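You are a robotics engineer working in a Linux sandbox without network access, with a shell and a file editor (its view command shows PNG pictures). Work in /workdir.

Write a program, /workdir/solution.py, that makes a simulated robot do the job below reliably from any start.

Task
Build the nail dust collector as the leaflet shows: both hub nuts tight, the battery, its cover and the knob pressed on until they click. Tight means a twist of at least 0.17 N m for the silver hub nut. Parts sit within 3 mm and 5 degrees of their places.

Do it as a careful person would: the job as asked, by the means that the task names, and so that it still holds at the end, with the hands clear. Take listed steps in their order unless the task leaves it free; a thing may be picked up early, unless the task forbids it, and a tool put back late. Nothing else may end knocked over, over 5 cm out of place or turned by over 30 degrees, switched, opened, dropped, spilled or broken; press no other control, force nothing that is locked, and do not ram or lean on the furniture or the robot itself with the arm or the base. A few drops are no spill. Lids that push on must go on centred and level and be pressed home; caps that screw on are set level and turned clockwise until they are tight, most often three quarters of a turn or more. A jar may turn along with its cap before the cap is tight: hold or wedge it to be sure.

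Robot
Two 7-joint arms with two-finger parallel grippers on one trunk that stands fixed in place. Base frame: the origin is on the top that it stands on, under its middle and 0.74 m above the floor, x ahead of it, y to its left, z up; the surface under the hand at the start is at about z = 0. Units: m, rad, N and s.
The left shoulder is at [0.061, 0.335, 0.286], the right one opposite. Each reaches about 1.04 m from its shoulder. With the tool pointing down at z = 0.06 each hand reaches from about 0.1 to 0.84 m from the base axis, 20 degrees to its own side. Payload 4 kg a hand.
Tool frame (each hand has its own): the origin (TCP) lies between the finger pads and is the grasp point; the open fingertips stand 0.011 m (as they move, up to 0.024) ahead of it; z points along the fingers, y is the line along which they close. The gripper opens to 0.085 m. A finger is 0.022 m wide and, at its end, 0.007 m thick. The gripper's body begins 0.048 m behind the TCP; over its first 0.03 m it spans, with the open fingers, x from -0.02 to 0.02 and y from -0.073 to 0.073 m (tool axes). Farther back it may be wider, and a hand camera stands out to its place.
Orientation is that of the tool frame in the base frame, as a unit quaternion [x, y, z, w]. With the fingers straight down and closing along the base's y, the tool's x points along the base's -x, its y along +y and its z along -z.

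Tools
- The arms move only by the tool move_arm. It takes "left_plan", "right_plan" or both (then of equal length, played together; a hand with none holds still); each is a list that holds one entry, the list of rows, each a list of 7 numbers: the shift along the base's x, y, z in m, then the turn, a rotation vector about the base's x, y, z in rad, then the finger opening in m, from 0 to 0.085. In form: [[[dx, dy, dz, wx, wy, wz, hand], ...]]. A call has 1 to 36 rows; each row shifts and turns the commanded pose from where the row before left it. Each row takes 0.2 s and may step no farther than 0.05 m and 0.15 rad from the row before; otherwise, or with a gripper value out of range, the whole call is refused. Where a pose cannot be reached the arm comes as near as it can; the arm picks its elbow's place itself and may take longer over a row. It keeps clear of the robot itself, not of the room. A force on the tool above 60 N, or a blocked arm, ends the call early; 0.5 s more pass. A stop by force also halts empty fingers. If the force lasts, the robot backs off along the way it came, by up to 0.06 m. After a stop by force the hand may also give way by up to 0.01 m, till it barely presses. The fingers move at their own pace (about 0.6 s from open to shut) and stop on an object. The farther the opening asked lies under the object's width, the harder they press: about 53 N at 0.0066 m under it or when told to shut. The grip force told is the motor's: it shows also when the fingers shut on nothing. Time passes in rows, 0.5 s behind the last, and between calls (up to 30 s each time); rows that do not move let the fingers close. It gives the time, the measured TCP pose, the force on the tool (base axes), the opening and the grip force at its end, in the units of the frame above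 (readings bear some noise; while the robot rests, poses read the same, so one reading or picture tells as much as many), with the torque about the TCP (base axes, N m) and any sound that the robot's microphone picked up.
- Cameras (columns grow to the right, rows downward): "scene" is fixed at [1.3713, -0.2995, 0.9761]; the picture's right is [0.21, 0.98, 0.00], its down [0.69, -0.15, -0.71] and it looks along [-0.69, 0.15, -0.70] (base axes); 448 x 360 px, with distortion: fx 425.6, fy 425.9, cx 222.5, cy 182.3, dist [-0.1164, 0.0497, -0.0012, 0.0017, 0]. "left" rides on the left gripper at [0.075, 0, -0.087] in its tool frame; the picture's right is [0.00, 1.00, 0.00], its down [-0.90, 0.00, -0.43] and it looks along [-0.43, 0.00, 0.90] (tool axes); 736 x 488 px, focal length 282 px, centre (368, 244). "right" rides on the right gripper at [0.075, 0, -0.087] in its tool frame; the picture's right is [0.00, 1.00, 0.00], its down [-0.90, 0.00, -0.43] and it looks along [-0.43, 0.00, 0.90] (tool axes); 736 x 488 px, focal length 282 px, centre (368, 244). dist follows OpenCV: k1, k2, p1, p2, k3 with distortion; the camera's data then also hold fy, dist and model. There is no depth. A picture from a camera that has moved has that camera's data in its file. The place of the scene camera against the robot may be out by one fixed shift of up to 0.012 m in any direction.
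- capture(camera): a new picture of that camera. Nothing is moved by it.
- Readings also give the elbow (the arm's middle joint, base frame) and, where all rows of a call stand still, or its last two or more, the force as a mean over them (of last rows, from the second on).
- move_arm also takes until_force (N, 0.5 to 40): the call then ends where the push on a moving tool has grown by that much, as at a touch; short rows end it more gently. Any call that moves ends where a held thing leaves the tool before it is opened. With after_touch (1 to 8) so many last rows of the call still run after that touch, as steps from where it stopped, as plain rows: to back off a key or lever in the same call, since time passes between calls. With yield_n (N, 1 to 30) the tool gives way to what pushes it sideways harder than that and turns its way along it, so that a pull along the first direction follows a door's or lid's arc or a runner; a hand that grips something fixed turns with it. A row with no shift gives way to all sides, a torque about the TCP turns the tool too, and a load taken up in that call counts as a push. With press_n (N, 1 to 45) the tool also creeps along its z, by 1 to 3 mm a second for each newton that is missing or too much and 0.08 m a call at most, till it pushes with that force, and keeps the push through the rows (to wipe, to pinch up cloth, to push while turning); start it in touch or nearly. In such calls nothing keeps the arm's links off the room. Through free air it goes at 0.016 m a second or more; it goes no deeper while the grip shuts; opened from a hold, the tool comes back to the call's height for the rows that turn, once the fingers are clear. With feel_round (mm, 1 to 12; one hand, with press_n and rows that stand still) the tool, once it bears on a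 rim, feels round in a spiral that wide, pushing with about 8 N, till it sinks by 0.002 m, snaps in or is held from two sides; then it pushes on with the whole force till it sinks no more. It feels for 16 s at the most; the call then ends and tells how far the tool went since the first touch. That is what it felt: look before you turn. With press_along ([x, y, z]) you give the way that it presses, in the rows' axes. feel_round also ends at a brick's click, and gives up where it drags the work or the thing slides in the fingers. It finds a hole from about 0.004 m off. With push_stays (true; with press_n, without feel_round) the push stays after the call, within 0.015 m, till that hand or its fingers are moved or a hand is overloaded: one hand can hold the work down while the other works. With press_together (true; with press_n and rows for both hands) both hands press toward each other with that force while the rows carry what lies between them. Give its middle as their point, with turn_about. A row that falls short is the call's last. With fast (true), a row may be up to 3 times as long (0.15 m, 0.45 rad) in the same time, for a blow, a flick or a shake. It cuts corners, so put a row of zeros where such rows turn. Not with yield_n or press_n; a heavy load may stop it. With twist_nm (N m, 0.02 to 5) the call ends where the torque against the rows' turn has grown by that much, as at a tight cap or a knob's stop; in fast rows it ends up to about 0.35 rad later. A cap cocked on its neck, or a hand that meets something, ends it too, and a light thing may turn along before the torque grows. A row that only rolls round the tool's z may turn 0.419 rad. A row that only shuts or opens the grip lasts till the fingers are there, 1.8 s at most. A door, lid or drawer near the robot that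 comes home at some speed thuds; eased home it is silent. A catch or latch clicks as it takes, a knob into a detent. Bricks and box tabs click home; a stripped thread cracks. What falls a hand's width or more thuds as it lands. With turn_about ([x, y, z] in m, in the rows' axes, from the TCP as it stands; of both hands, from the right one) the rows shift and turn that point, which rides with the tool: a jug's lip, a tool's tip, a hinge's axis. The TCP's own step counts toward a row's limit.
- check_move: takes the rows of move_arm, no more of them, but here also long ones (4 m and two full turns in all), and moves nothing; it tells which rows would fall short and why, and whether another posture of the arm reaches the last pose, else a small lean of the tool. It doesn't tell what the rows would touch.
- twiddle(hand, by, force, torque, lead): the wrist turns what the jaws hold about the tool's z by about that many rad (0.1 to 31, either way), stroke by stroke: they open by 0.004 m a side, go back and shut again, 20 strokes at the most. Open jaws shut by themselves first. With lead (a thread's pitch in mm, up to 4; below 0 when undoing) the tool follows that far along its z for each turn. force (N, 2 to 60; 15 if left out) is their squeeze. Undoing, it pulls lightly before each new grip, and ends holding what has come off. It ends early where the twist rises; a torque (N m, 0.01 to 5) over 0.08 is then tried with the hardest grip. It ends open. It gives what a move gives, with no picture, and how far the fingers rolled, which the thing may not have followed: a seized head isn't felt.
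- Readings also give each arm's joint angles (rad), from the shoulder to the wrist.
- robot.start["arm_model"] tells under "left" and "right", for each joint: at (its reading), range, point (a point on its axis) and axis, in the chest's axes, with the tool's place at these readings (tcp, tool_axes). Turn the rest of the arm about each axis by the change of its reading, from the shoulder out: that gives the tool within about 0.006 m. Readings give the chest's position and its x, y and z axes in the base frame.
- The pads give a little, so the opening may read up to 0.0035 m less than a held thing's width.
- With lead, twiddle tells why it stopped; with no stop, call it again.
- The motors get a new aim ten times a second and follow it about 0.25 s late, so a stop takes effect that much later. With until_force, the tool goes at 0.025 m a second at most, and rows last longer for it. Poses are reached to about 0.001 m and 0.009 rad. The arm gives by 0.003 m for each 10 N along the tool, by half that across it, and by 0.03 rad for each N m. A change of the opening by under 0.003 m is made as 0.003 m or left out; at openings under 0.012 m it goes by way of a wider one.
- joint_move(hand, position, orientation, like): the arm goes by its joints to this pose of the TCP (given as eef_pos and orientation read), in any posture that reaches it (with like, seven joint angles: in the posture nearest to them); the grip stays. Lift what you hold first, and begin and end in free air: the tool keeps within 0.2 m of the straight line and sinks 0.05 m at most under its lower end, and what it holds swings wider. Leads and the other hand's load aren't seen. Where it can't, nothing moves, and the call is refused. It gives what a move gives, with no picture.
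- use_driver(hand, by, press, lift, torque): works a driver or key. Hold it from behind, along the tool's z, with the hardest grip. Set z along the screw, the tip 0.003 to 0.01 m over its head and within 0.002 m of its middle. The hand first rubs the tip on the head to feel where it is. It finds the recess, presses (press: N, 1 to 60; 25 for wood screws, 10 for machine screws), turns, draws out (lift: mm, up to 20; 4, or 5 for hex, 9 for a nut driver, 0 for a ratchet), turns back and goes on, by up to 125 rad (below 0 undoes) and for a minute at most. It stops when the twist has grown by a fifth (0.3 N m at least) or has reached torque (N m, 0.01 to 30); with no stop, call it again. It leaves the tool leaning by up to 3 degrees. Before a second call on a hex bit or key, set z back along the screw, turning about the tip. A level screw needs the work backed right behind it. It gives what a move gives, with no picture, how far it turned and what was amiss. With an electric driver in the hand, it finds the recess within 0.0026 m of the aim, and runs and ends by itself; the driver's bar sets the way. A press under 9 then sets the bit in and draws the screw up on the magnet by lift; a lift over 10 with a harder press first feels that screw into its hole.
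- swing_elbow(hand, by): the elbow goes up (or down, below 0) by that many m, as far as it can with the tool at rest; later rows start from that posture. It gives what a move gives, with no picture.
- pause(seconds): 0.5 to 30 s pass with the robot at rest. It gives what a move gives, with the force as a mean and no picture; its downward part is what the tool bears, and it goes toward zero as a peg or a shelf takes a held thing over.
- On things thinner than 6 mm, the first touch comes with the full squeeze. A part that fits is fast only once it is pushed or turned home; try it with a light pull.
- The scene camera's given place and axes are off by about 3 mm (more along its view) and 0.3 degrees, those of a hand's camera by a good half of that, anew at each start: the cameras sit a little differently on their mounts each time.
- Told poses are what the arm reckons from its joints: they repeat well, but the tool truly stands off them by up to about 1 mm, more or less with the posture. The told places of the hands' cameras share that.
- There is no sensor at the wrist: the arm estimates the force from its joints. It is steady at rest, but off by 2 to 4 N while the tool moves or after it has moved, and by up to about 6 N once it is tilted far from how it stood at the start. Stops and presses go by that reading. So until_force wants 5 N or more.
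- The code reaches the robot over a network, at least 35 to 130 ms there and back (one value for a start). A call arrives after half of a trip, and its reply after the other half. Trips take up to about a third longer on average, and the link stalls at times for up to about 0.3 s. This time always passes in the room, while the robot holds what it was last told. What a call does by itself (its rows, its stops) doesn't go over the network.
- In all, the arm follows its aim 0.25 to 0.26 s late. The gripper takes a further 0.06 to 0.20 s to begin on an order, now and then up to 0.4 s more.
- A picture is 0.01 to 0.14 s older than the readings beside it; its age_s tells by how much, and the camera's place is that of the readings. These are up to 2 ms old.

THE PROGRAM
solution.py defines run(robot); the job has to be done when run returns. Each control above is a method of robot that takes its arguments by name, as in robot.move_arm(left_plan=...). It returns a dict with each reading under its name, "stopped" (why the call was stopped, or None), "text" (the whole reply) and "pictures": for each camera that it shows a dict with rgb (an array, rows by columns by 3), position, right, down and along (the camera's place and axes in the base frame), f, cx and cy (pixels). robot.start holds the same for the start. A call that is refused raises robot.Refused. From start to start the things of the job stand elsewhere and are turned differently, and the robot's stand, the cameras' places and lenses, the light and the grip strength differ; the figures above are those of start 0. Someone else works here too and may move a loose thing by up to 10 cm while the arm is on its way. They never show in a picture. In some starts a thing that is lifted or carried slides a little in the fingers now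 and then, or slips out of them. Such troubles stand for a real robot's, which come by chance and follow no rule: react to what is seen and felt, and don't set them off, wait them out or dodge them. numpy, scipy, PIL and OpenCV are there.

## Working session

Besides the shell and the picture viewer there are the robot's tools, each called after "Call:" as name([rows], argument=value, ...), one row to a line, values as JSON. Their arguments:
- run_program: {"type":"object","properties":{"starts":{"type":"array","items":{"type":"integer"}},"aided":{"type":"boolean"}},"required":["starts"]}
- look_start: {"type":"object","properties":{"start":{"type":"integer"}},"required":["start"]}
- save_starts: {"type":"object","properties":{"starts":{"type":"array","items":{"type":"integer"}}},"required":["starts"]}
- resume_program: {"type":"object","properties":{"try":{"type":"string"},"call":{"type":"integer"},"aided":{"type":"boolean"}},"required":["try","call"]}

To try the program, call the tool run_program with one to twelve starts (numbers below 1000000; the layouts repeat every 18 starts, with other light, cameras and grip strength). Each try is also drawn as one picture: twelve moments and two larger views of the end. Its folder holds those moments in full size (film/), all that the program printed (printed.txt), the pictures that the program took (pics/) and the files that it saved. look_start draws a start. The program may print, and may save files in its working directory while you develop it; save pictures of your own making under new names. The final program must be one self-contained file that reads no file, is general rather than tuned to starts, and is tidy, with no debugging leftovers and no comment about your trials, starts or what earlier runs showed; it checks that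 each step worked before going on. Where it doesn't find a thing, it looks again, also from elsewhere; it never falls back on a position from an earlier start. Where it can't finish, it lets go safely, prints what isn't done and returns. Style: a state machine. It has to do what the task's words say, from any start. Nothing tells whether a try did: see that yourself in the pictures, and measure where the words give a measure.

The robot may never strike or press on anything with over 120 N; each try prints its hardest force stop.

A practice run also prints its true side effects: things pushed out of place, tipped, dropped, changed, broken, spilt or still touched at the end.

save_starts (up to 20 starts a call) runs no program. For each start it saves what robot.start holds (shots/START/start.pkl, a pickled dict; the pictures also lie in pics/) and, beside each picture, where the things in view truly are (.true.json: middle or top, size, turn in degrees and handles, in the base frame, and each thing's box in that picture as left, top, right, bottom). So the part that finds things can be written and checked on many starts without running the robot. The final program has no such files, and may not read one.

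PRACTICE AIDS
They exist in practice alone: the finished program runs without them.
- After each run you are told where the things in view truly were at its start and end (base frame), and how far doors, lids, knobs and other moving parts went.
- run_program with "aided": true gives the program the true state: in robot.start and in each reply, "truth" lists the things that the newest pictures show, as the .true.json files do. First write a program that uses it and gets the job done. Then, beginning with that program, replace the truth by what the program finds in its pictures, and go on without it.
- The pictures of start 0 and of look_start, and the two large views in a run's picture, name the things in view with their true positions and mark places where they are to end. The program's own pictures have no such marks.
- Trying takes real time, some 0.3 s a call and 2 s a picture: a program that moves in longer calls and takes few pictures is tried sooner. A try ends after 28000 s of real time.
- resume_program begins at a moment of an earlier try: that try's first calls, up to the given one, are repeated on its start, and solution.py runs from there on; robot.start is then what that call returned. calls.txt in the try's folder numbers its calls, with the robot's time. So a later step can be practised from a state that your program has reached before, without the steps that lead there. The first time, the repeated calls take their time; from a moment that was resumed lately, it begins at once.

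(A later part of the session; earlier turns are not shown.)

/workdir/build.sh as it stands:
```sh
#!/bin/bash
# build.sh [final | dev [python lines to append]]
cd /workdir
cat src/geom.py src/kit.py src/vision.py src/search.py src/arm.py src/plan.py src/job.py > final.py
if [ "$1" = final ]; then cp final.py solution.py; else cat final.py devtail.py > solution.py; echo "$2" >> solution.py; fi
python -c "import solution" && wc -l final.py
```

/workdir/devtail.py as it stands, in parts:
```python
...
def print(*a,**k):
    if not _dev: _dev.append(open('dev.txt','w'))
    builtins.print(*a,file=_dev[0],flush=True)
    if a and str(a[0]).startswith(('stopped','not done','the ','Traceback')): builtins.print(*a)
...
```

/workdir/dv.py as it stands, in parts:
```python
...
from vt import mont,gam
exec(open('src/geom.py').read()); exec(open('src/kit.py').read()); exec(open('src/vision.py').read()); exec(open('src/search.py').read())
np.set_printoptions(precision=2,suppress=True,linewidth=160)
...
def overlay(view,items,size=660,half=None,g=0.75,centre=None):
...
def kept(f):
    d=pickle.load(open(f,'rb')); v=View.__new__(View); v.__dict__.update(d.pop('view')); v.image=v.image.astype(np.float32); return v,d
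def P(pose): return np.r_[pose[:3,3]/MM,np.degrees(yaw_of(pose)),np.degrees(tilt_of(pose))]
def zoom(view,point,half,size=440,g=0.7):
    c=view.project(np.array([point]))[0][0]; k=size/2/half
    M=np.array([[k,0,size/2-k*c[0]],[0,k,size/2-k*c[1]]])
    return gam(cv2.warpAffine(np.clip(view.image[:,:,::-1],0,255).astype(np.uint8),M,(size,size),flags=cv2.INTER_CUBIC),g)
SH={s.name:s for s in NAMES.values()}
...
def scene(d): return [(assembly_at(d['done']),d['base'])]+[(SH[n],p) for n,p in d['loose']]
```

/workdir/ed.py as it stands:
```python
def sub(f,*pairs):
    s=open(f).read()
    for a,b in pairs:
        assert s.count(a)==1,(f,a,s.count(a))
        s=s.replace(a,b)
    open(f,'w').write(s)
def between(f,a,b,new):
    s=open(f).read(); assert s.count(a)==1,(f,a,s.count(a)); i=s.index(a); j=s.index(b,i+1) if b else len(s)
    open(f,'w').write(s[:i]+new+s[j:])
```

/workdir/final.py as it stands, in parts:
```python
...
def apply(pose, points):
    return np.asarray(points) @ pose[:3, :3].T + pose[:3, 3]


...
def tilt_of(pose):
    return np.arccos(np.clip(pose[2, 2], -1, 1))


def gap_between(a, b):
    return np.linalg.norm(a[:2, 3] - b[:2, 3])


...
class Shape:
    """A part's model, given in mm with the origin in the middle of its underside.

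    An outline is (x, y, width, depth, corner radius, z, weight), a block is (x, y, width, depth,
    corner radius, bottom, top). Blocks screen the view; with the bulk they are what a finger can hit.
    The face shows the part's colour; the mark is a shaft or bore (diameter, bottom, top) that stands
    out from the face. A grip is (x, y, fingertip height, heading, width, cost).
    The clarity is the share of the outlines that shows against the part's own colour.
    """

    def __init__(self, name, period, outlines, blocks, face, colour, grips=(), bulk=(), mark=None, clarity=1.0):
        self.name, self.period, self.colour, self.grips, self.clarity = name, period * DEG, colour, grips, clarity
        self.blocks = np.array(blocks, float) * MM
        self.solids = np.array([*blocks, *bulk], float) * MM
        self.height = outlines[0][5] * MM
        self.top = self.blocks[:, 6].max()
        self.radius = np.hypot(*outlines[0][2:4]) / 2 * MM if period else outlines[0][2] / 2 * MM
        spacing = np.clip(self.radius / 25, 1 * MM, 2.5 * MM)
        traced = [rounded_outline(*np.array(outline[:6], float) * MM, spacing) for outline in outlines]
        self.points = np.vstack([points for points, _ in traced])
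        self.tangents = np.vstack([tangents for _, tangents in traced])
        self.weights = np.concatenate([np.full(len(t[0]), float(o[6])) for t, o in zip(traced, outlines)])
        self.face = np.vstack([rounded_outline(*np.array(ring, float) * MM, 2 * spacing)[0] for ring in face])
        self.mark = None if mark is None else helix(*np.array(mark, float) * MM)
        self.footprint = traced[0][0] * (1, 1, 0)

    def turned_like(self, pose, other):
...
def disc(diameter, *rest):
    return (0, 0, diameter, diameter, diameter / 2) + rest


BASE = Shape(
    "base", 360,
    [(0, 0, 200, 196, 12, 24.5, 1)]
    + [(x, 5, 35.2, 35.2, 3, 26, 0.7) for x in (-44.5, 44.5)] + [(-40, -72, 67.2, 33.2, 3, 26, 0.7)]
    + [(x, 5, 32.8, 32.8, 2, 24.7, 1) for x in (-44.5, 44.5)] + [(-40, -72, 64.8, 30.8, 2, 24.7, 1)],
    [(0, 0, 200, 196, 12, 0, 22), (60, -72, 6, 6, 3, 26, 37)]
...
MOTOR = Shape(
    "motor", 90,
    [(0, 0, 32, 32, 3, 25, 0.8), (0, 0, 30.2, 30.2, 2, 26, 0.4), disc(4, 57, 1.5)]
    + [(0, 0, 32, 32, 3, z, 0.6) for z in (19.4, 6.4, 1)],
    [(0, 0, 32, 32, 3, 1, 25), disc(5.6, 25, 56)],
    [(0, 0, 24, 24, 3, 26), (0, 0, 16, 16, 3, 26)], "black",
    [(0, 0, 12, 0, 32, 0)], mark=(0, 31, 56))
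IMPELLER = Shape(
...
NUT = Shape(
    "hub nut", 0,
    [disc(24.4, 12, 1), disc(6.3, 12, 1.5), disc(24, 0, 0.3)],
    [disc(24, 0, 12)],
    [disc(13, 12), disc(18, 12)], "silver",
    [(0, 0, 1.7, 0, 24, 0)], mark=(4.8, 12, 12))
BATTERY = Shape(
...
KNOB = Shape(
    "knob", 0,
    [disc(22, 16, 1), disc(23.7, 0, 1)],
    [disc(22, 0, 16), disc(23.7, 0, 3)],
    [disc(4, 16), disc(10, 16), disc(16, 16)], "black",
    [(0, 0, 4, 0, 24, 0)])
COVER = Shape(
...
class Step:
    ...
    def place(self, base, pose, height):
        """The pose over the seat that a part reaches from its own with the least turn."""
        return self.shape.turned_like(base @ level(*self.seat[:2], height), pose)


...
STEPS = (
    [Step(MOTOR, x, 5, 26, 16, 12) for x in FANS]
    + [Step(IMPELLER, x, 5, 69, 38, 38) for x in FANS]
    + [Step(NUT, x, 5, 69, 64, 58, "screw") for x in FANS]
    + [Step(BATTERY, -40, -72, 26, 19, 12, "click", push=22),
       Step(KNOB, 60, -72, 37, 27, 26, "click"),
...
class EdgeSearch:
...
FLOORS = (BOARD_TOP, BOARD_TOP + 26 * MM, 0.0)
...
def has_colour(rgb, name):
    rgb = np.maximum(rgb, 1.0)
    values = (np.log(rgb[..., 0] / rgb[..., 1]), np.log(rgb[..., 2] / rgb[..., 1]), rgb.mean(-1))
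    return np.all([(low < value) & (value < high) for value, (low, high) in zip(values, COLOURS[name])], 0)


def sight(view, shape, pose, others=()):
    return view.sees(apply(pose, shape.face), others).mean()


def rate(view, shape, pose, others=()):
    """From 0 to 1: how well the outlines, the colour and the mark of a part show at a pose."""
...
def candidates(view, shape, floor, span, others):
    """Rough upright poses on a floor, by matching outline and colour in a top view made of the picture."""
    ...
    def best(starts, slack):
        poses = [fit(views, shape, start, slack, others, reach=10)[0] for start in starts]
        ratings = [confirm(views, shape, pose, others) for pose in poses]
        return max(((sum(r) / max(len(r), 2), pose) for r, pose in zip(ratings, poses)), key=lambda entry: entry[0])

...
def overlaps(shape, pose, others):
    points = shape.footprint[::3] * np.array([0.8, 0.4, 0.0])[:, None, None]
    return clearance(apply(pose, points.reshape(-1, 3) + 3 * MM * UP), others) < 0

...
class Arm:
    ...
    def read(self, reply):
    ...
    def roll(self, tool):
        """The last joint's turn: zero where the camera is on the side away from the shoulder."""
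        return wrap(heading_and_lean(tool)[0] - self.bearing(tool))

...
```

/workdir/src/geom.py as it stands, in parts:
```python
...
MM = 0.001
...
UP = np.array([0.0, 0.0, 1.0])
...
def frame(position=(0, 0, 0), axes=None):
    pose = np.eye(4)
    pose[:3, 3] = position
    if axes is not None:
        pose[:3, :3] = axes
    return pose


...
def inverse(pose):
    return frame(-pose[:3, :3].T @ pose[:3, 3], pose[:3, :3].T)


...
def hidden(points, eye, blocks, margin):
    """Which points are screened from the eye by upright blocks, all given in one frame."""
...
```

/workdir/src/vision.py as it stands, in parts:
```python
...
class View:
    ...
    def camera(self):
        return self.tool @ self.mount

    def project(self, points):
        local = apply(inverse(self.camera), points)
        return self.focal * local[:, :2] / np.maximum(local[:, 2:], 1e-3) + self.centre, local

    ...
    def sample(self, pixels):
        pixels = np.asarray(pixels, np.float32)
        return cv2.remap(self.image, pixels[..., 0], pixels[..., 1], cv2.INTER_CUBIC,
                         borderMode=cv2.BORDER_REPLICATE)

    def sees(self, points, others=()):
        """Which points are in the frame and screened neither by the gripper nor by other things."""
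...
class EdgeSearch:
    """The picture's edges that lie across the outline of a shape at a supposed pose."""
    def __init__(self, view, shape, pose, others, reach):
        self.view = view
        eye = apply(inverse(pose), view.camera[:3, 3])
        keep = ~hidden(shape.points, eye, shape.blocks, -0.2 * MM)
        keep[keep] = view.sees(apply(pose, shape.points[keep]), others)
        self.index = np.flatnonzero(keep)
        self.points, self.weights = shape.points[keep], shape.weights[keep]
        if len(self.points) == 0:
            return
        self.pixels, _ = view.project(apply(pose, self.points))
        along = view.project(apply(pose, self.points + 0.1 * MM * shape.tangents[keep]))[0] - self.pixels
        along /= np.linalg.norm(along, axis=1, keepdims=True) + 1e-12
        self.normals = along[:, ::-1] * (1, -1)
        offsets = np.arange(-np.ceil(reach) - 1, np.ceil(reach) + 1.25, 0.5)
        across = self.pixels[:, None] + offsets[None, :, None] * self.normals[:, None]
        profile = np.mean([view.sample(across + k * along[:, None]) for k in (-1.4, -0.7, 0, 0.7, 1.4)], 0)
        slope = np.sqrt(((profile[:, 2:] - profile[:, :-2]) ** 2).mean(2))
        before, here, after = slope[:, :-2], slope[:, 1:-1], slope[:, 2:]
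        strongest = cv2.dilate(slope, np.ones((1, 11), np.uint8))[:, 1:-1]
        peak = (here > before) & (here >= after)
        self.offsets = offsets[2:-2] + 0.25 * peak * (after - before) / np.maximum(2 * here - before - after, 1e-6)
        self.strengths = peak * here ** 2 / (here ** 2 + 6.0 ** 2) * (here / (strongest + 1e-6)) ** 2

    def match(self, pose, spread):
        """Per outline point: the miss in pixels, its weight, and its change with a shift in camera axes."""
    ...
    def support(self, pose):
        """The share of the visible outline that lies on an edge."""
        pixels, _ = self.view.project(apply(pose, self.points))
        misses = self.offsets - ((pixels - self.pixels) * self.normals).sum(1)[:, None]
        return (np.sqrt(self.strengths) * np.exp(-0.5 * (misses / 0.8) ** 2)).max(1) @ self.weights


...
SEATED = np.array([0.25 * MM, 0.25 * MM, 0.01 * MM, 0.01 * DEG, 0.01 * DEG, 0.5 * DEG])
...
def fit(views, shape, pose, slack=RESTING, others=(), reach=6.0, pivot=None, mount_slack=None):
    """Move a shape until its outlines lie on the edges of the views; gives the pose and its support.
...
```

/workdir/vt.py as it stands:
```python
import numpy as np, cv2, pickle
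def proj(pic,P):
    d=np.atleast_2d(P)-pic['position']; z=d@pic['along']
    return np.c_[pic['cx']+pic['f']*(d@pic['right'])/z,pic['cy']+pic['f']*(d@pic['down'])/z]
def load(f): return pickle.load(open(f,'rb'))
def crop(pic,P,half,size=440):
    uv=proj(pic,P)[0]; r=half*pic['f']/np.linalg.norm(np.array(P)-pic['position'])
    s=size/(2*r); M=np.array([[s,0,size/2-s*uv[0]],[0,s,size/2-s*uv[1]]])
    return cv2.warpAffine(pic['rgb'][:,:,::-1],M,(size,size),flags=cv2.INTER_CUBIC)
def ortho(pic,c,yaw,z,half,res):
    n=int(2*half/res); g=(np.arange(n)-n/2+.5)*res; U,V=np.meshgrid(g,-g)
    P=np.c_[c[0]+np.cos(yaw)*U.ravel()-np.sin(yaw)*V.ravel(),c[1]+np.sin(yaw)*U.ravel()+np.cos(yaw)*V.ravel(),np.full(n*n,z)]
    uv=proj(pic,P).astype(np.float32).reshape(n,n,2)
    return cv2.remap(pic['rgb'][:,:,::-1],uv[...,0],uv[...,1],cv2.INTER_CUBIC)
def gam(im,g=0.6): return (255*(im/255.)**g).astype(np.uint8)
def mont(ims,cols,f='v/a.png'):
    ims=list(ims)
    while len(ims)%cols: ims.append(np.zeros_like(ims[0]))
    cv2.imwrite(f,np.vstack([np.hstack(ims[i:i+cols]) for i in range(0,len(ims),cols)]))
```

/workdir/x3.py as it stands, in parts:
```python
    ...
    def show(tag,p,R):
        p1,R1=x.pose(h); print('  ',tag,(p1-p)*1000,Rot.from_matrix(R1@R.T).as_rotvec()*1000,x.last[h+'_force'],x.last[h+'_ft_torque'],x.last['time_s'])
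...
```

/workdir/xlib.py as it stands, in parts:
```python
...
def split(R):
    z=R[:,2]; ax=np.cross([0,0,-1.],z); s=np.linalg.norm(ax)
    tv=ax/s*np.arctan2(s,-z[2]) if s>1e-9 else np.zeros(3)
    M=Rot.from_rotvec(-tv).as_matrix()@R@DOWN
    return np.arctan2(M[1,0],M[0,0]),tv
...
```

View /workdir/runs/018_start48/film.png

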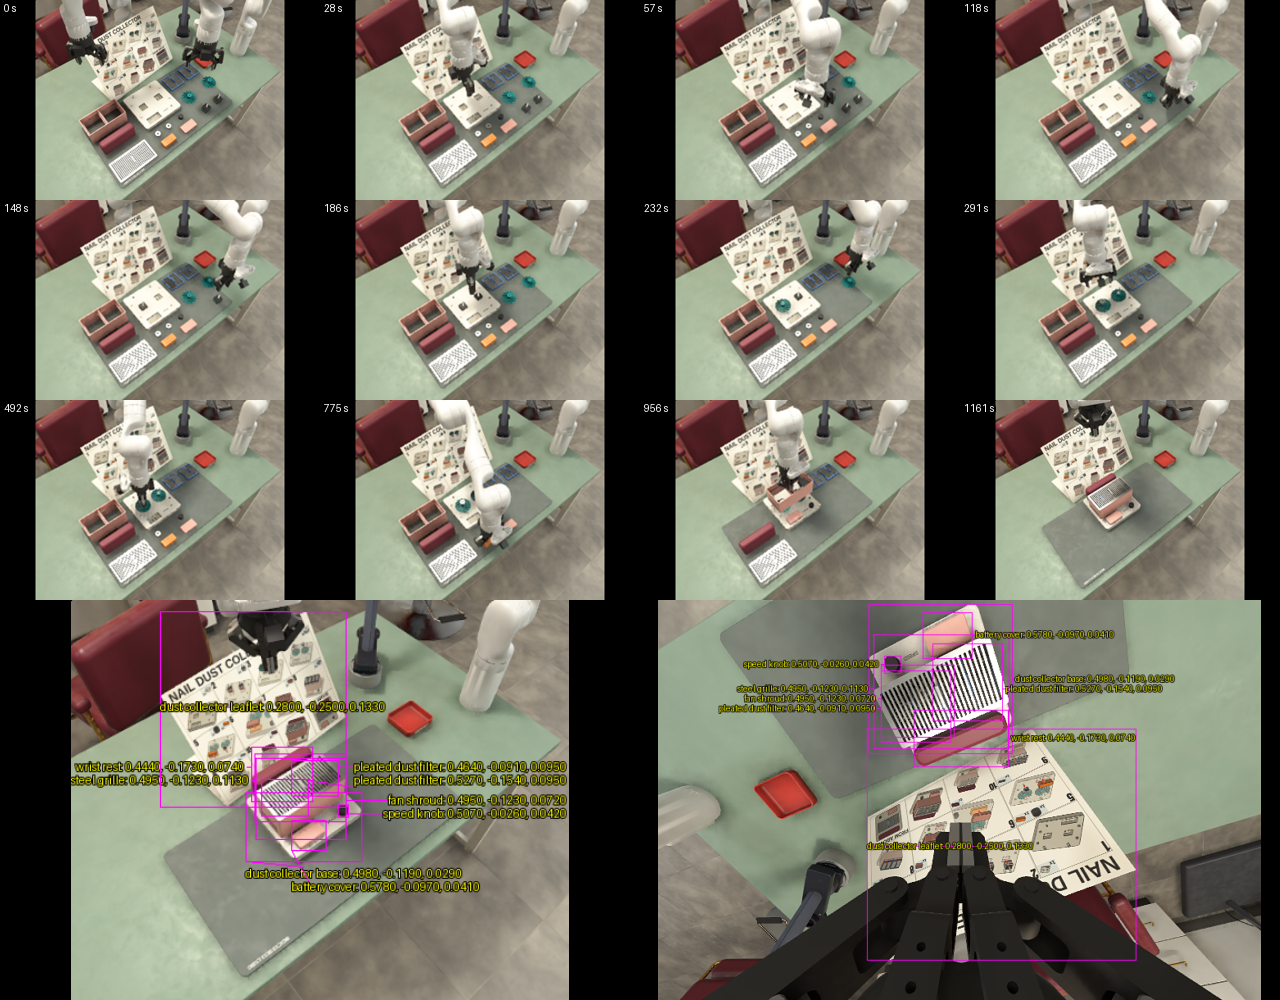

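```bash
cd /workdir; cat > margins.py <<'E'
import glob,re,collections,sys,numpy as np
np.set_printoptions(precision=2,suppress=True)
R=collections.defaultdict(list)
for f in sorted(g for a in sys.argv[1:] for g in glob.glob(f'runs/{a}_start*/dev.txt')):
    st=None; cur=None
    def flush():
        if cur:
            for k,v in cur.items(): R[k].append(max(v))
    for l in open(f):
        if l.startswith('=='): flush(); cur={}; st=l.split()[2]
        elif l.strip().startswith('look'): flush(); cur={}
        m=re.match(r'\s+(rate|fit|held) ([a-z ]*?) ?([\d.]+)',l)
        if m and st in('approach','pick','align','inspect') and not (m[1]=='fit' and st in('approach','inspect') and m[2]!='base'): cur.setdefault((st,m[1],m[2]),[]).append(float(m[3]))
for k,v in sorted(R.items()): print(k,len(v),np.sort(v)[:6],round(np.median(v),2))
E
python margins.py 018; python - <<'E'
exec(open('dv.py').read())
ims=[]
for f in sorted(glob.glob('runs/018_start45/v*.pkl')):
    n=int(f[-8:-4])
    if 146<=n<=240:
        v,d=kept(f)
        if d['state'] in('pick','approach'):
            p=d['part'][1] if d['part'] else [q for nme,q in d['loose'] if nme=='motor'][0]
            print(n,d['state'],P(p),P(v.tool))
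            if len(ims)<3: 
                im=overlay(v,[(MOTOR,p)],440); ims.append(im); ims.append(overlay(v,[(MOTOR,p)],440)*0+zoom(v,apply(p,(0,0,.025)),60,440))
mont(ims,4)
E
```

```text
('align', 'fit', 'base') 187 [0.69 0.69 0.7  0.7  0.72 0.72] 0.82
('align', 'held', '') 187 [0.6  0.62 0.67 0.67 0.68 0.68] 0.83
('approach', 'rate', 'battery') 16 [0.   0.   0.73 0.73 0.78 0.8 ] 0.82
('approach', 'rate', 'battery cover') 12 [0.77 0.78 0.79 0.81 0.84 0.84] 0.84
('approach', 'rate', 'filter') 25 [0.82 0.83 0.84 0.84 0.84 0.85] 0.89
('approach', 'rate', 'grille') 12 [0.78 0.78 0.84 0.85 0.86 0.87] 0.88
('approach', 'rate', 'hub nut') 26 [0.06 0.76 0.78 0.78 0.8  0.8 ] 0.87
('approach', 'rate', 'impeller') 24 [0.73 0.74 0.78 0.79 0.79 0.79] 0.82
('approach', 'rate', 'knob') 13 [0.14 0.77 0.79 0.79 0.8  0.8 ] 0.8
('approach', 'rate', 'motor') 33 [0.07 0.5  0.51 0.51 0.54 0.54] 0.69
('approach', 'rate', 'shroud') 12 [0.8  0.81 0.81 0.82 0.83 0.84] 0.84
('approach', 'rate', 'wrist rest') 13 [0.72 0.74 0.75 0.75 0.8  0.84] 0.84
('inspect', 'fit', 'base') 260 [0.73 0.74 0.74 0.75 0.75 0.75] 0.84
('inspect', 'rate', 'battery') 16 [0.66 0.68 0.72 0.72 0.74 0.75] 0.77
('inspect', 'rate', 'battery cover') 22 [0.63 0.63 0.65 0.66 0.69 0.69] 0.73
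('inspect', 'rate', 'filter') 24 [0.74 0.75 0.75 0.76 0.77 0.77] 0.84
('inspect', 'rate', 'grille') 12 [0.71 0.74 0.76 0.77 0.78 0.79] 0.8
('inspect', 'rate', 'hub nut') 56 [0.2  0.25 0.26 0.27 0.28 0.3 ] 0.62
('inspect', 'rate', 'impeller') 24 [0.76 0.77 0.78 0.78 0.78 0.79] 0.84
('inspect', 'rate', 'knob') 12 [0.75 0.75 0.76 0.77 0.77 0.77] 0.77
('inspect', 'rate', 'motor') 62 [0.54 0.57 0.57 0.57 0.57 0.58] 0.66
('inspect', 'rate', 'shroud') 12 [0.76 0.77 0.78 0.78 0.79 0.79] 0.79
('inspect', 'rate', 'wrist rest') 20 [0.6  0.64 0.68 0.69 0.7  0.7 ] 0.72
('pick', 'fit', 'battery') 14 [0.22 0.86 0.86 0.87 0.87 0.88] 0.88
('pick', 'fit', 'battery cover') 12 [0.83 0.83 0.84 0.85 0.85 0.86] 0.86
('pick', 'fit', 'filter') 25 [0.83 0.83 0.83 0.83 0.84 0.85] 0.89
('pick', 'fit', 'grille') 12 [0.77 0.86 0.86 0.87 0.89 0.89] 0.89
('pick', 'fit', 'hub nut') 25 [0.23 0.74 0.79 0.8  0.81 0.82] 0.88
('pick', 'fit', 'impeller') 24 [0.62 0.64 0.67 0.7  0.7  0.71] 0.76
('pick', 'fit', 'knob') 12 [0.56 0.71 0.71 0.71 0.73 0.76] 0.76
('pick', 'fit', 'motor') 30 [0.38 0.39 0.4  0.4  0.43 0.58] 0.8
('pick', 'fit', 'shroud') 12 [0.72 0.74 0.75 0.77 0.8  0.83] 0.84
('pick', 'fit', 'wrist rest') 13 [0.6  0.68 0.68 0.68 0.75 0.76] 0.76
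150 approach [315.25 235.79   8.    36.81   0.  ] [ 378.    185.2   102.4  -149.49  174.77]
156 pick [371.92 179.45   7.99  51.83   5.58] [ 375.1   182.     43.5  -154.19  174.36]
163 approach [371.92 179.45   7.99  51.83   5.58] [ 378.7   185.9   103.5  -150.28  174.19]
168 pick [372.02 179.66   7.97  52.07   5.58] [ 375.1   182.1    43.6  -146.83  174.37]
175 approach [372.02 179.66   7.97  52.07   5.58] [ 379.4   185.1   102.4  -152.53  174.69]
181 pick [372.17 179.17   7.99  52.38   5.58] [ 374.7   181.4    43.6  -149.69  174.3 ]
188 approach [372.17 179.17   7.99  52.38   5.58] [ 379.4   185.    102.8  -151.35  174.44]
194 pick [371.98 179.32   7.99  52.95   5.58] [ 374.9   181.6    42.7  -150.28  174.19]
201 approach [371.98 179.32   7.99  52.95   5.58] [ 378.3   184.6   102.8  -151.93  174.32]
207 pick [372.12 179.42   7.98  53.16   5.58] [ 375.1   181.9    42.7  -152.48  174.22]
214 approach [372.12 179.42   7.98  53.16   5.58] [ 378.2   185.5   101.9  -146.14  174.49]
234 approach [372.12 179.42   7.98  53.16   5.58] [372.7  180.1  104.4  126.87 179.74]
239 pick [373.5  180.41   8.    53.79   0.  ] [373.7  180.8   43.7  180.   179.77]
```

View /workdir/v/a.png

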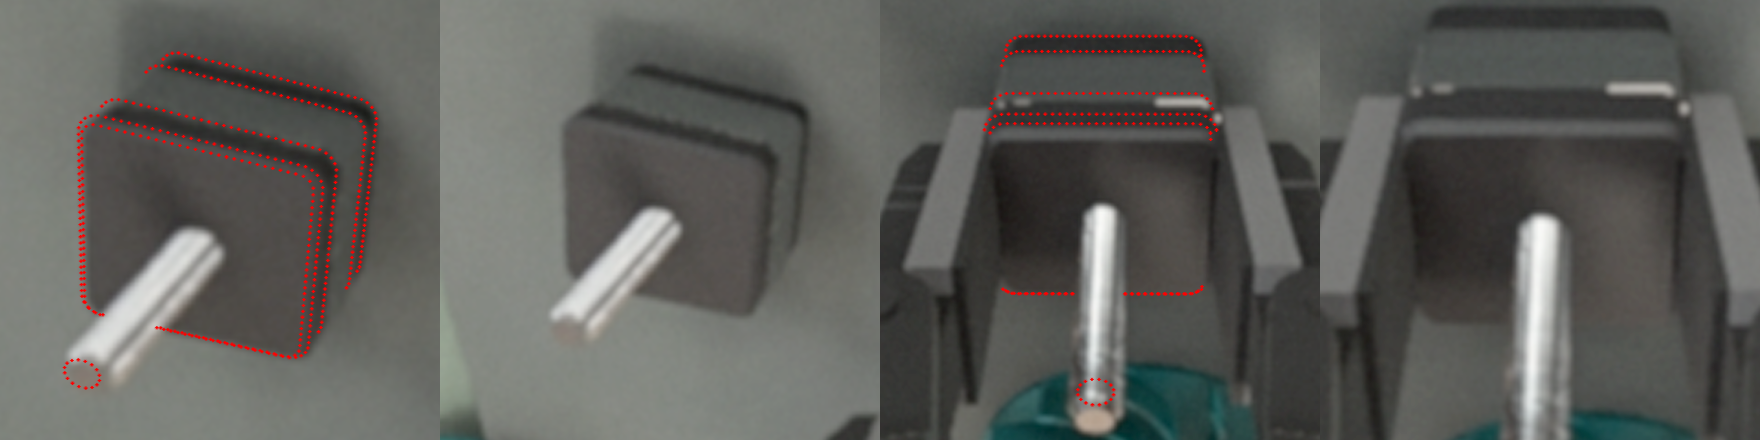

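```bash
cd /workdir; grep -h "pin " runs/018_start*/dev.txt | cut -c1-130 | awk '{print}' | grep -v -E " 0\.  \]$" | head -20; grep -c "pin " runs/018_start*/dev.txt | tr '\n' ' '; grep -E "pin motor" runs/018_start45/dev.txt; python - <<'E'
exec(open('dv.py').read())
ims=[]
for run in sorted(glob.glob('runs/018_start*')):
    L={4:[],5:[]}
    for f in sorted(glob.glob(run+'/v*.pkl')):
        v,d=kept(f)
        if d['state']=='inspect' and d['done'] in L:
            st=STEPS[d['done']]; T=scene(d); best=(0,0,0)
            for h in (st.stop,st.seat[2]):
                seat=st.place(d['base'],d['base'],h); p,s=fit([v],NUT,seat,SEATED,T,reach=3); best=max(best,(rate(v,NUT,p,T),s,h))
            L[d['done']].append(best[:2])
            if best[0]<.32 and len(ims)<10: ims.append(zoom(v,apply(d['base'],st.seat+(0,0,.018)),40,260))
    print(run[5:],[np.array(l).T.round(2).tolist() for l in L.values()])
mont(ims,5)
E
```

```text
    pin motor 3 0.74 [230.52 289.71   8.    29.4    0.  ] [235.93 291.53   5.68  28.39  17.49]
    pin impeller 3 0.84 [292.45 159.68   8.    -0.     0.  ] [290.02 160.98   7.02   0.53  10.72]
    pin impeller 3 0.75 [196.19 194.88   8.     0.     0.  ] [195.09 196.61   8.47   0.66  13.13]
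    pin motor 3 0.43 [ 238.98 -143.      8.     42.34    0.  ] [ 227.6  -156.78    8.38   46.53   19.8 ]
    pin motor 3 0.62 [365.72 187.16  -0.    56.21   0.  ] [371.49 178.91   8.05  52.54   5.58]
runs/018_start40/dev.txt:3 runs/018_start41/dev.txt:4 runs/018_start42/dev.txt:3 runs/018_start43/dev.txt:2 runs/018_start44/dev.txt:0 runs/018_start45/dev.txt:9 runs/018_start46/dev.txt:8 runs/018_start47/dev.txt:0 runs/018_start48/dev.txt:2 runs/018_start49/dev.txt:0 runs/018_start50/dev.txt:1 runs/018_start51/dev.txt:4     pin motor 3 0.58 [372.78 180.72   8.    52.14   0.  ] [372.86 180.11   8.    52.48   0.  ]
    pin motor 3 0.58 [315.12 235.92   8.    37.71   0.  ] [315.25 235.79   8.    36.81   0.  ]
    pin motor 3 0.58 [372.88 179.55   8.    51.71   0.  ] [372.94 179.98   8.    52.57   0.  ]
    pin motor 3 0.43 [ 238.98 -143.      8.     42.34    0.  ] [ 227.6  -156.78    8.38   46.53   19.8 ]
    pin motor 3 0.62 [365.72 187.16  -0.    56.21   0.  ] [371.49 178.91   8.05  52.54   5.58]
    pin motor 3 0.59 [373.56 179.63   8.    53.76   0.  ] [372.71 180.18   8.    53.18   0.  ]
018_start40 [[[0.54, 0.32, 0.9], [0.83, 0.78, 0.9]], [[0.78], [0.82]]]
018_start41 [[[0.56, 0.33, 0.9], [0.72, 0.75, 0.9]], [[0.52, 0.27, 0.88], [0.79, 0.75, 0.88]]]
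018_start42 [[[0.9], [0.9]], [[0.91], [0.91]]]
018_start43 [[[0.74], [0.83]], [[0.46, 0.26, 0.92], [0.77, 0.78, 0.92]]]
018_start44 [[[0.5, 0.29, 0.93], [0.83, 0.88, 0.93]], [[0.25, 0.33, 0.93], [0.83, 0.85, 0.92]]]
018_start45 [[[0.42, 0.62, 0.87], [0.68, 0.62, 0.87]], [[0.64, 0.62, 0.87], [0.74, 0.62, 0.87]]]
018_start46 [[[0.63, 0.65, 0.88], [0.78, 0.68, 0.88]], [[0.39, 0.58, 0.88], [0.77, 0.7, 0.88]]]
018_start47 [[[0.51, 0.36, 0.91], [0.86, 0.87, 0.91]], [[0.23, 0.27, 0.93], [0.86, 0.84, 0.93]]]
018_start48 [[[0.59, 0.65, 0.91], [0.85, 0.75, 0.91]], [[0.36, 0.35, 0.9], [0.8, 0.85, 0.9]]]
018_start49 [[[0.92], [0.92]], [[0.92], [0.92]]]
018_start50 [[[0.92], [0.92]], [[0.93], [0.93]]]
018_start51 [[[0.42, 0.28, 0.86], [0.74, 0.77, 0.87]], [[0.74, 0.33, 0.88], [0.82, 0.79, 0.87]]]
```

View /workdir/v/a.png

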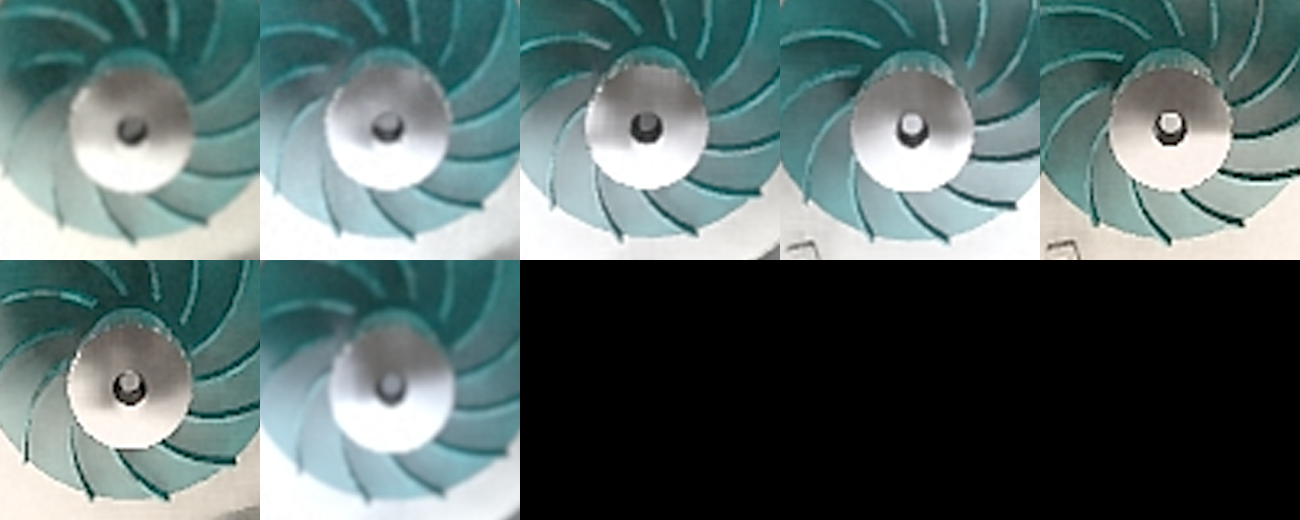

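```bash
cd /workdir; ./build.sh final; cat t4.py; cat t5.py; awk '/^== /{st=$2" "$3} /lower/{if(st ~ /^[45] insert/) printf "%s ", $2}' runs/01[4568]_start*/dev.txt; echo; du -sh runs
```

```text
1326 final.py
exec(open('dv.py').read())
import collections,sys
R=collections.defaultdict(list)
for run in sorted(glob.glob('runs/01[34]_start*')):
    files=sorted(glob.glob(run+'/v*.pkl')); first=None
    for f in files:
        v,d=kept(f)
        if d['state']=='approach': first=d; break
    if first is None: continue
    for f in files:
        v,d=kept(f)
        if d['state']=='survey' and d['done']==0 and not d['loose']: d=first; kind='far'
        elif d['state']=='approach': kind='side'
        else: continue
        T=scene(d)
        for t in [t for t in T[1:] if t[0] in (NUT,MOTOR)]:
            O=[o for o in T if o is not t]; sh,p=t
            if sight(v,sh,p,O)<=.6: continue
            k='near' if kind=='side' and gap_between(p,v.tool)<.035 and sh is STEPS[d['done']].shape else kind
            p,s=fit([v],sh,p,others=O,reach=3)
            face=apply(p,sh.face); seen=v.sees(face,O); rgb=v.sample(v.project(face[seen])[0][None])[0]; shade=np.median(rgb.mean(1))
            c=has_colour(rgb,sh.colour); u=c&(np.abs(rgb.mean(1)-shade)<15+.2*shade)
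            m=99
            if sh.mark is not None and v.sees(apply(p,sh.mark),O).all(): m=np.median(np.abs(v.sample(v.project(apply(p,sh.mark))[0][None])[0].mean(1)-shade))
            R[sh.name,k].append((s,c.mean(),u.mean(),m,rate(v,sh,p,O),f))
for (n,k),l in sorted(R.items()):
    A=np.array([e[:5] for e in l]); q=lambda i:np.percentile(A[:,i],[0,5,50]).round(2)
    print(f'{n[:9]:9s} {k:4s} {len(l):4d} sup',q(0),'col',q(1),'uni',q(2) if SH[n].colour in('black','silver') else '','mark',q(3).round() if SH[n].mark is not None else '','rate',q(4),min(l,key=lambda e:e[4])[5][7:-4])
exec(open('dv.py').read())
import time
for run,sh,xy in (('014_start6',MOTOR,(.228,.291)),('014_start7',IMPELLER,(.288,.163)),('014_start9',IMPELLER,(.193,.199)),('014_start9',MOTOR,(.316,.236)),('014_start13',REST,(.795,.187)),('014_start13',KNOB,(.505,.25)),('014_start13',NUT,(.64,.257))):
    L=[]
    for f in sorted(glob.glob(f'runs/{run}/v*.pkl')):
        v,d=kept(f)
        if d['state'] in('survey','approach') and sight(v,sh,level(*xy,.008))>.9 and (d['done']==0 or 'start13' not in run and sh is not MOTOR or 'start6' in run): L.append((np.linalg.norm(v.camera[:3,3]-[*xy,.02]),v))
    L.sort(key=lambda e:e[0]); V=[]
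    for a,v in L:
        if all(np.linalg.norm(v.camera[:3,3]-w.camera[:3,3])>.05 for w in V) and len(V)<3: V.append(v)
    F=[e for fl in FLOORS for e in detect(V,sh,fl,.25) if np.hypot(*(e[1][:2,3]-xy))<.02]
    r0,p0=max(F,key=lambda e:e[0]); t=time.time(); r,p=pin_down(V,sh,p0,()); print(run,sh.name,len(V),round(r0,2),P(p0),'->',round(r,2),P(p),apply(p,[0,0,sh.top/2])*1e3,round(time.time()-t,1))
0.1 -0.2 -0.1 0.1 0.3 -0.0 0.1 -0.2 0.1 0.1 0.2 -0.2 -0.1 -0.2 -0.3 -0.1 -0.2 0.2 0.3 0.1 -0.1 0.2 -0.0 0.4 0.2 -0.3 -0.2 0.2 -0.2 -0.6 0.0 -0.0 0.0 0.2 -0.2 -0.0 -0.4 0.1 0.0 -0.0 0.2 0.1 0.0 0.1 -0.2 -0.2 -0.4 0.3 -0.0 -0.3 -0.1 -0.1 0.1 -0.1 0.0 -0.1 0.1 -0.2 0.0 -0.0 0.1 -0.1 0.2 -0.2 0.0 0.0 -0.1 0.1 -0.0 -0.1 -0.2 
8.1G	runs
```

```bash
cd /workdir; python - <<'E'
from ed import *
sub('src/geom.py',
('''    The clarity is the share of the outlines that shows against the part's own colour.
''','''    A column (diameter, bottom, top) is a round piece whose flanks show. The clarity is the share of
    the outlines that shows against the part's own colour.
'''),
('''grips=(), bulk=(), mark=None, clarity=1.0):''','''grips=(), bulk=(), mark=None, column=None,
                 clarity=1.0):'''),
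('''        self.footprint = traced[0][0] * (1, 1, 0)
''','''        self.column = None if column is None else np.array(column) * MM
        self.footprint = traced[0][0] * (1, 1, 0)

    def edges(self, eye):
        """The points, tangents and weights of the outlines and flanks that face an eye in the shape's frame."""
        edges = [(self.points, self.tangents, self.weights)]
        if self.column is not None and np.hypot(*eye[:2]) > self.column[0]:
            radius, heights = self.column[0] / 2, np.arange(*self.column[1:], MM)
            foreshortening = np.hypot(*eye[:2]) / np.linalg.norm(eye - heights.mean() * UP)
            for angle in np.arctan2(eye[1], eye[0]) + np.arccos(radius / np.hypot(*eye[:2])) * np.array([-1, 1]):
                flank = (radius * np.cos(angle), radius * np.sin(angle), 0) + heights[:, None] * UP
                edges.append((flank, np.tile(UP, (len(flank), 1)), np.full(len(flank), foreshortening)))
        points, tangents, weights = map(np.concatenate, zip(*edges))
        keep = ~hidden(points, eye, self.blocks, -0.2 * MM)
        return points[keep], tangents[keep], weights[keep]
'''),
('disc(5.6, 25, 56)]','disc(5, 25, 56)]'),
('mark=(0, 31, 56))','mark=(0, 31, 56), column=(5, 27, 56))'),
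('mark=(4.8, 12, 12))','mark=(4.8, 12, 12), column=(24.4, 1, 12))'),
('''    [(0, 0, 4, 0, 24, 0)])''','''    [(0, 0, 4, 0, 24, 0)], column=(22.6, 4, 16))'''))
between('src/vision.py','''        eye = apply(inverse(pose), view.camera[:3, 3])
        keep''','''        if len(self.points) == 0:''','''        points, tangents, weights = shape.edges(apply(inverse(pose), view.camera[:3, 3]))
        keep = view.sees(apply(pose, points), others)
        self.points, self.weights = points[keep], weights[keep]
''')
sub('src/vision.py',('shape.tangents[keep]','tangents[keep]'))
E
grep -n "class Shape" src/*.py; python - <<'E'
exec(open('/workdir/dv.py').read())
E
```

```text
src/kit.py:8:class Shape:Traceback (most recent call last):
  File "<stdin>", line 2, in <module>
  File "/workdir/ed.py", line 4, in sub
    assert s.count(a)==1,(f,a,s.count(a))
           ^^^^^^^^^^^^^
AssertionError: ('src/geom.py', "    The clarity is the share of the outlines that shows against the part's own colour.\n", 0)
```

```bash
cd /workdir; python - <<'E'
from ed import *
sub('src/kit.py',
('''    The clarity is the share of the outlines that shows against the part's own colour.
''','''    A column (diameter, bottom, top) is a round piece whose flanks show. The clarity is the share of
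    the outlines that shows against the part's own colour.
'''),
('''grips=(), bulk=(), mark=None, clarity=1.0):''','''grips=(), bulk=(), mark=None, column=None,
                 clarity=1.0):'''),
('''        self.footprint = traced[0][0] * (1, 1, 0)
''','''        self.column = None if column is None else np.array(column) * MM
        self.footprint = traced[0][0] * (1, 1, 0)

    def edges(self, eye):
        """The points, tangents and weights of the outlines and flanks that face an eye in the shape's frame."""
        edges = [(self.points, self.tangents, self.weights)]
        if self.column is not None and np.hypot(*eye[:2]) > self.column[0]:
            radius, heights = self.column[0] / 2, np.arange(*self.column[1:], MM)
            foreshortening = np.hypot(*eye[:2]) / np.linalg.norm(eye - heights.mean() * UP)
            for angle in np.arctan2(eye[1], eye[0]) + np.arccos(radius / np.hypot(*eye[:2])) * np.array([-1, 1]):
                flank = (radius * np.cos(angle), radius * np.sin(angle), 0) + heights[:, None] * UP
                edges.append((flank, np.tile(UP, (len(flank), 1)), np.full(len(flank), foreshortening)))
        points, tangents, weights = map(np.concatenate, zip(*edges))
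        keep = ~hidden(points, eye, self.blocks, -0.2 * MM)
        return points[keep], tangents[keep], weights[keep]
'''),
('disc(5.6, 25, 56)]','disc(5, 25, 56)]'),
('mark=(0, 31, 56))','mark=(0, 31, 56), column=(5, 27, 56))'),
('mark=(4.8, 12, 12))','mark=(4.8, 12, 12), column=(24.4, 1, 12))'),
('''    [(0, 0, 4, 0, 24, 0)])''','''    [(0, 0, 4, 0, 24, 0)], column=(22.6, 4, 16))'''))
between('src/vision.py','''        eye = apply(inverse(pose), view.camera[:3, 3])
        keep''','''        if len(self.points) == 0:''','''        points, tangents, weights = shape.edges(apply(inverse(pose), view.camera[:3, 3]))
        keep = view.sees(apply(pose, points), others)
        self.points, self.weights = points[keep], weights[keep]
''')
sub('src/vision.py',('shape.tangents[keep]','tangents[keep]'))
E
cat > t10.py <<'E'
exec(open('dv.py').read())
import collections
R=collections.defaultdict(list); ims=[]
for run in sorted(glob.glob('runs/018_start*')):
    for f in sorted(glob.glob(run+'/v*.pkl')):
        d=pickle.load(open(f,'rb'))
        if d['state']!='pick' or d['part'][0] not in('motor','hub nut','knob') or tilt_of(d['part'][1])>.01: continue
        for g,kind in ((prev,'hover'),(f,'grip')) if 0 else ((f,'grip'),):
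            v,_=kept(g); sh=SH[d['part'][0]]; p,s=fit([v],sh,d['part'][1],reach=4)
            S=EdgeSearch(v,sh,p,(),3); miss,w,slope,local=S.match(p,1.0)
            fl=np.abs(np.hypot(*S.points[:,:2].T)-sh.column[0]/2)<1e-7; fl&=(S.points[:,2]>sh.column[1]-1e-6)&(S.points[:,2]<sh.column[2]-1e-6)
            own=slope@(v.camera[:3,:3].T@p[:3,:3]); rad=(own[:,:2]*S.points[:,:2]).sum(1)/np.hypot(*S.points[:,:2].T)*MM
            if fl.sum(): R[sh.name].append((s,2*(w*miss*rad)[fl].sum()/(w*rad*rad)[fl].sum(),(w[fl].sum()/S.weights[fl].sum())))
            if run.endswith('45') and len(ims)<8 and sh.name=='motor': ims.append(overlay(v,[(sh,p)],330))
for k,l in R.items(): print(k,len(l),np.percentile(l,[10,50,90],axis=0).T)
mont(ims[:4],4)
E
python t10.py
```

```text
motor 24 [[ 0.65  0.74  0.81]
 [-0.22  0.12  0.49]
 [ 0.61  0.74  0.81]]
```

```bash
cd /workdir; cat > t11.py <<'E'
# rating ingredients for true and false poses of the colourless parts
exec(open('dv.py').read())
import sys
def ingr(v,sh,p,O):
    face=apply(p,sh.face); seen=v.sees(face,O); S=EdgeSearch(v,sh,p,O,2.5)
    if seen.mean()<.5 or len(S.points)<8: return None
    rgb=v.sample(v.project(face[seen])[0][None])[0]; m=None
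    if sh.mark is not None and v.sees(apply(p,sh.mark),O).all(): m=v.sample(v.project(apply(p,sh.mark))[0][None])[0].mean(1)
    return dict(sup=S.support(p)/S.weights.sum(),rgb=rgb,mark=m)
out=[]
for run in sys.argv[2:]:
    files=sorted(glob.glob(run+'/v*.pkl')); first=None
    for f in files:
        d=pickle.load(open(f,'rb'))
        if d['state']=='approach': first=d; break
    if first is None: continue
    for f in files:
        v,d=kept(f)
        if d['state']=='survey' and d['done']==0 and not d['loose']: d=first; kind='far'
        elif d['state']=='approach' and d['done']<8: kind='side'
        elif d['state']=='inspect' and d['done'] in(0,1,4,5,7):
            st=STEPS[d['done']]; T=scene(d)
            for k,dz in (('seat',0),('seat-high',-.012)):
                seat=st.place(d['base'],d['base'],(st.stop if st.finish else st.seat[2])+dz); O=T if not dz else T[1:]
                p=fit([v],st.shape,seat,SEATED,O,reach=3)[0]; i=ingr(v,st.shape,p,O)
                if i: out.append((st.shape.name,k,i,f))
            continue
        elif d['state']=='align' and d['done'] in (3,6): 
            n=d['done']+1; st=STEPS[n]; T=scene(d); seat=st.place(d['base'],d['base'],st.stop); i=ingr(v,st.shape,fit([v],st.shape,seat,SEATED,T,reach=3)[0],T)
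            continue
        else: continue
        T=scene(d)
        for t in [t for t in T[1:] if t[0] in (NUT,MOTOR,KNOB) and tilt_of(t[1])<.01]:
            O=[o for o in T if o is not t]; sh,p=t
            if sight(v,sh,p,O)<=.6: continue
            k='near' if kind=='side' and gap_between(p,v.tool)<.035 and sh is STEPS[d['done']].shape else kind
            p,s=fit([v],sh,p,others=O,reach=3); i=ingr(v,sh,p,O)
            if i and s>.3: out.append((sh.name,k,i,f))
        if kind=='far':
            for sh in (NUT,MOTOR,KNOB):
                O=[o for o in T if o[0] is BASE or o[0].radius>.05]
                for fl in FLOORS[:2]:
                    for rough in candidates(v,sh,fl,.2,O):
                        p=fit([v],sh,rough,others=O,reach=4)[0]
                        ray=apply(p,sh.height*UP)-v.camera[:3,3]; ray/=np.linalg.norm(ray)
                        if any(o[0] is sh and np.linalg.norm(np.cross(ray,apply(o[1],sh.height*UP)-v.camera[:3,3]))<.02 for o in T) or (inverse(d['base'])@p)[1,3]>.14 or overlaps(sh,p,O): continue
                        i=ingr(v,sh,p,O)
                        if i: out.append((sh.name,'false',i,f))
pickle.dump(out,open(sys.argv[1],'wb'))
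E
(python t11.py v/i1.pkl runs/018_start* &  python t11.py v/i2.pkl runs/015_start* runs/016_start32; wait); cat > t12.py <<'E'
exec(open('dv.py').read())
import collections
D=pickle.load(open('v/i1.pkl','rb'))+pickle.load(open('v/i2.pkl','rb'))
def rating(n,i,mode):
    sh=SH[n]; b=i['rgb'].mean(1); shade=np.median(b); m=has_colour(i['rgb'],sh.colour)
    if mode=='uni': m&=np.abs(b-shade)<15+.2*shade
    if mode=='smooth': m&=np.abs(b-np.roll(b,1))<8+.1*shade
    r=i['sup']*min(1,m.mean()/.7)
    if i['mark'] is not None: r*=np.clip(np.percentile(np.abs(i['mark']-shade),75)/25,.4,1)
    return r
G=collections.defaultdict(list)
for n,k,i,f in D: G[n,k].append(i)
for (n,k),l in sorted(G.items()):
    q=[50,99,100] if k in('false','seat-high') else [0,2,10,50]
    print(f'{n:8s}{k:10s}{len(l):5d}',*[f"{m} {np.percentile([rating(n,i,m) for i in l],q)}" for m in('uni','smooth','none')])
E
python t12.py
```

```text
hub nut false      1286 uni [0.18 0.54 0.63] smooth [0.18 0.53 0.63] none [0.18 0.54 0.63]
hub nut far         195 uni [0.71 0.75 0.79 0.87] smooth [0.71 0.75 0.79 0.87] none [0.71 0.75 0.79 0.87]
hub nut near         71 uni [0.72 0.74 0.77 0.88] smooth [0.72 0.74 0.77 0.88] none [0.72 0.74 0.77 0.88]
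hub nut seat         86 uni [0.17 0.22 0.3  0.71] smooth [0.62 0.66 0.74 0.84] none [0.62 0.66 0.74 0.84]
hub nut seat-high    86 uni [0.32 0.46 0.47] smooth [0.36 0.47 0.47] none [0.36 0.47 0.47]
hub nut side         95 uni [0.74 0.75 0.77 0.84] smooth [0.74 0.75 0.77 0.84] none [0.74 0.75 0.77 0.84]
knob    false      1553 uni [0.37 0.6  0.65] smooth [0.35 0.59 0.66] none [0.38 0.61 0.68]
knob    far          97 uni [0.67 0.76 0.81 0.88] smooth [0.67 0.76 0.81 0.88] none [0.67 0.76 0.81 0.88]
knob    near         23 uni [0.63 0.68 0.77 0.82] smooth [0.63 0.68 0.77 0.82] none [0.63 0.68 0.77 0.82]
knob    seat         23 uni [0.74 0.74 0.75 0.77] smooth [0.74 0.74 0.75 0.77] none [0.74 0.74 0.75 0.77]
knob    seat-high    23 uni [0.31 0.41 0.42] smooth [0.31 0.41 0.42] none [0.31 0.41 0.42]
knob    side        145 uni [0.72 0.76 0.79 0.85] smooth [0.72 0.76 0.79 0.85] none [0.72 0.76 0.79 0.85]
motor   false      1982 uni [0.21 0.58 0.71] smooth [0.21 0.55 0.71] none [0.23 0.62 0.71]
motor   far         102 uni [0.54 0.58 0.62 0.74] smooth [0.54 0.58 0.62 0.74] none [0.54 0.58 0.62 0.74]
motor   near         55 uni [0.47 0.54 0.61 0.7 ] smooth [0.47 0.54 0.61 0.7 ] none [0.47 0.54 0.61 0.7 ]
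motor   seat         87 uni [0.55 0.56 0.58 0.64] smooth [0.55 0.56 0.58 0.64] none [0.55 0.56 0.58 0.64]
motor   seat-high    87 uni [0.44 0.56 0.57] smooth [0.44 0.56 0.57] none [0.44 0.56 0.57]
motor   side         27 uni [0.6  0.62 0.65 0.69] smooth [0.6  0.62 0.65 0.69] none [0.6  0.62 0.65 0.69]
```

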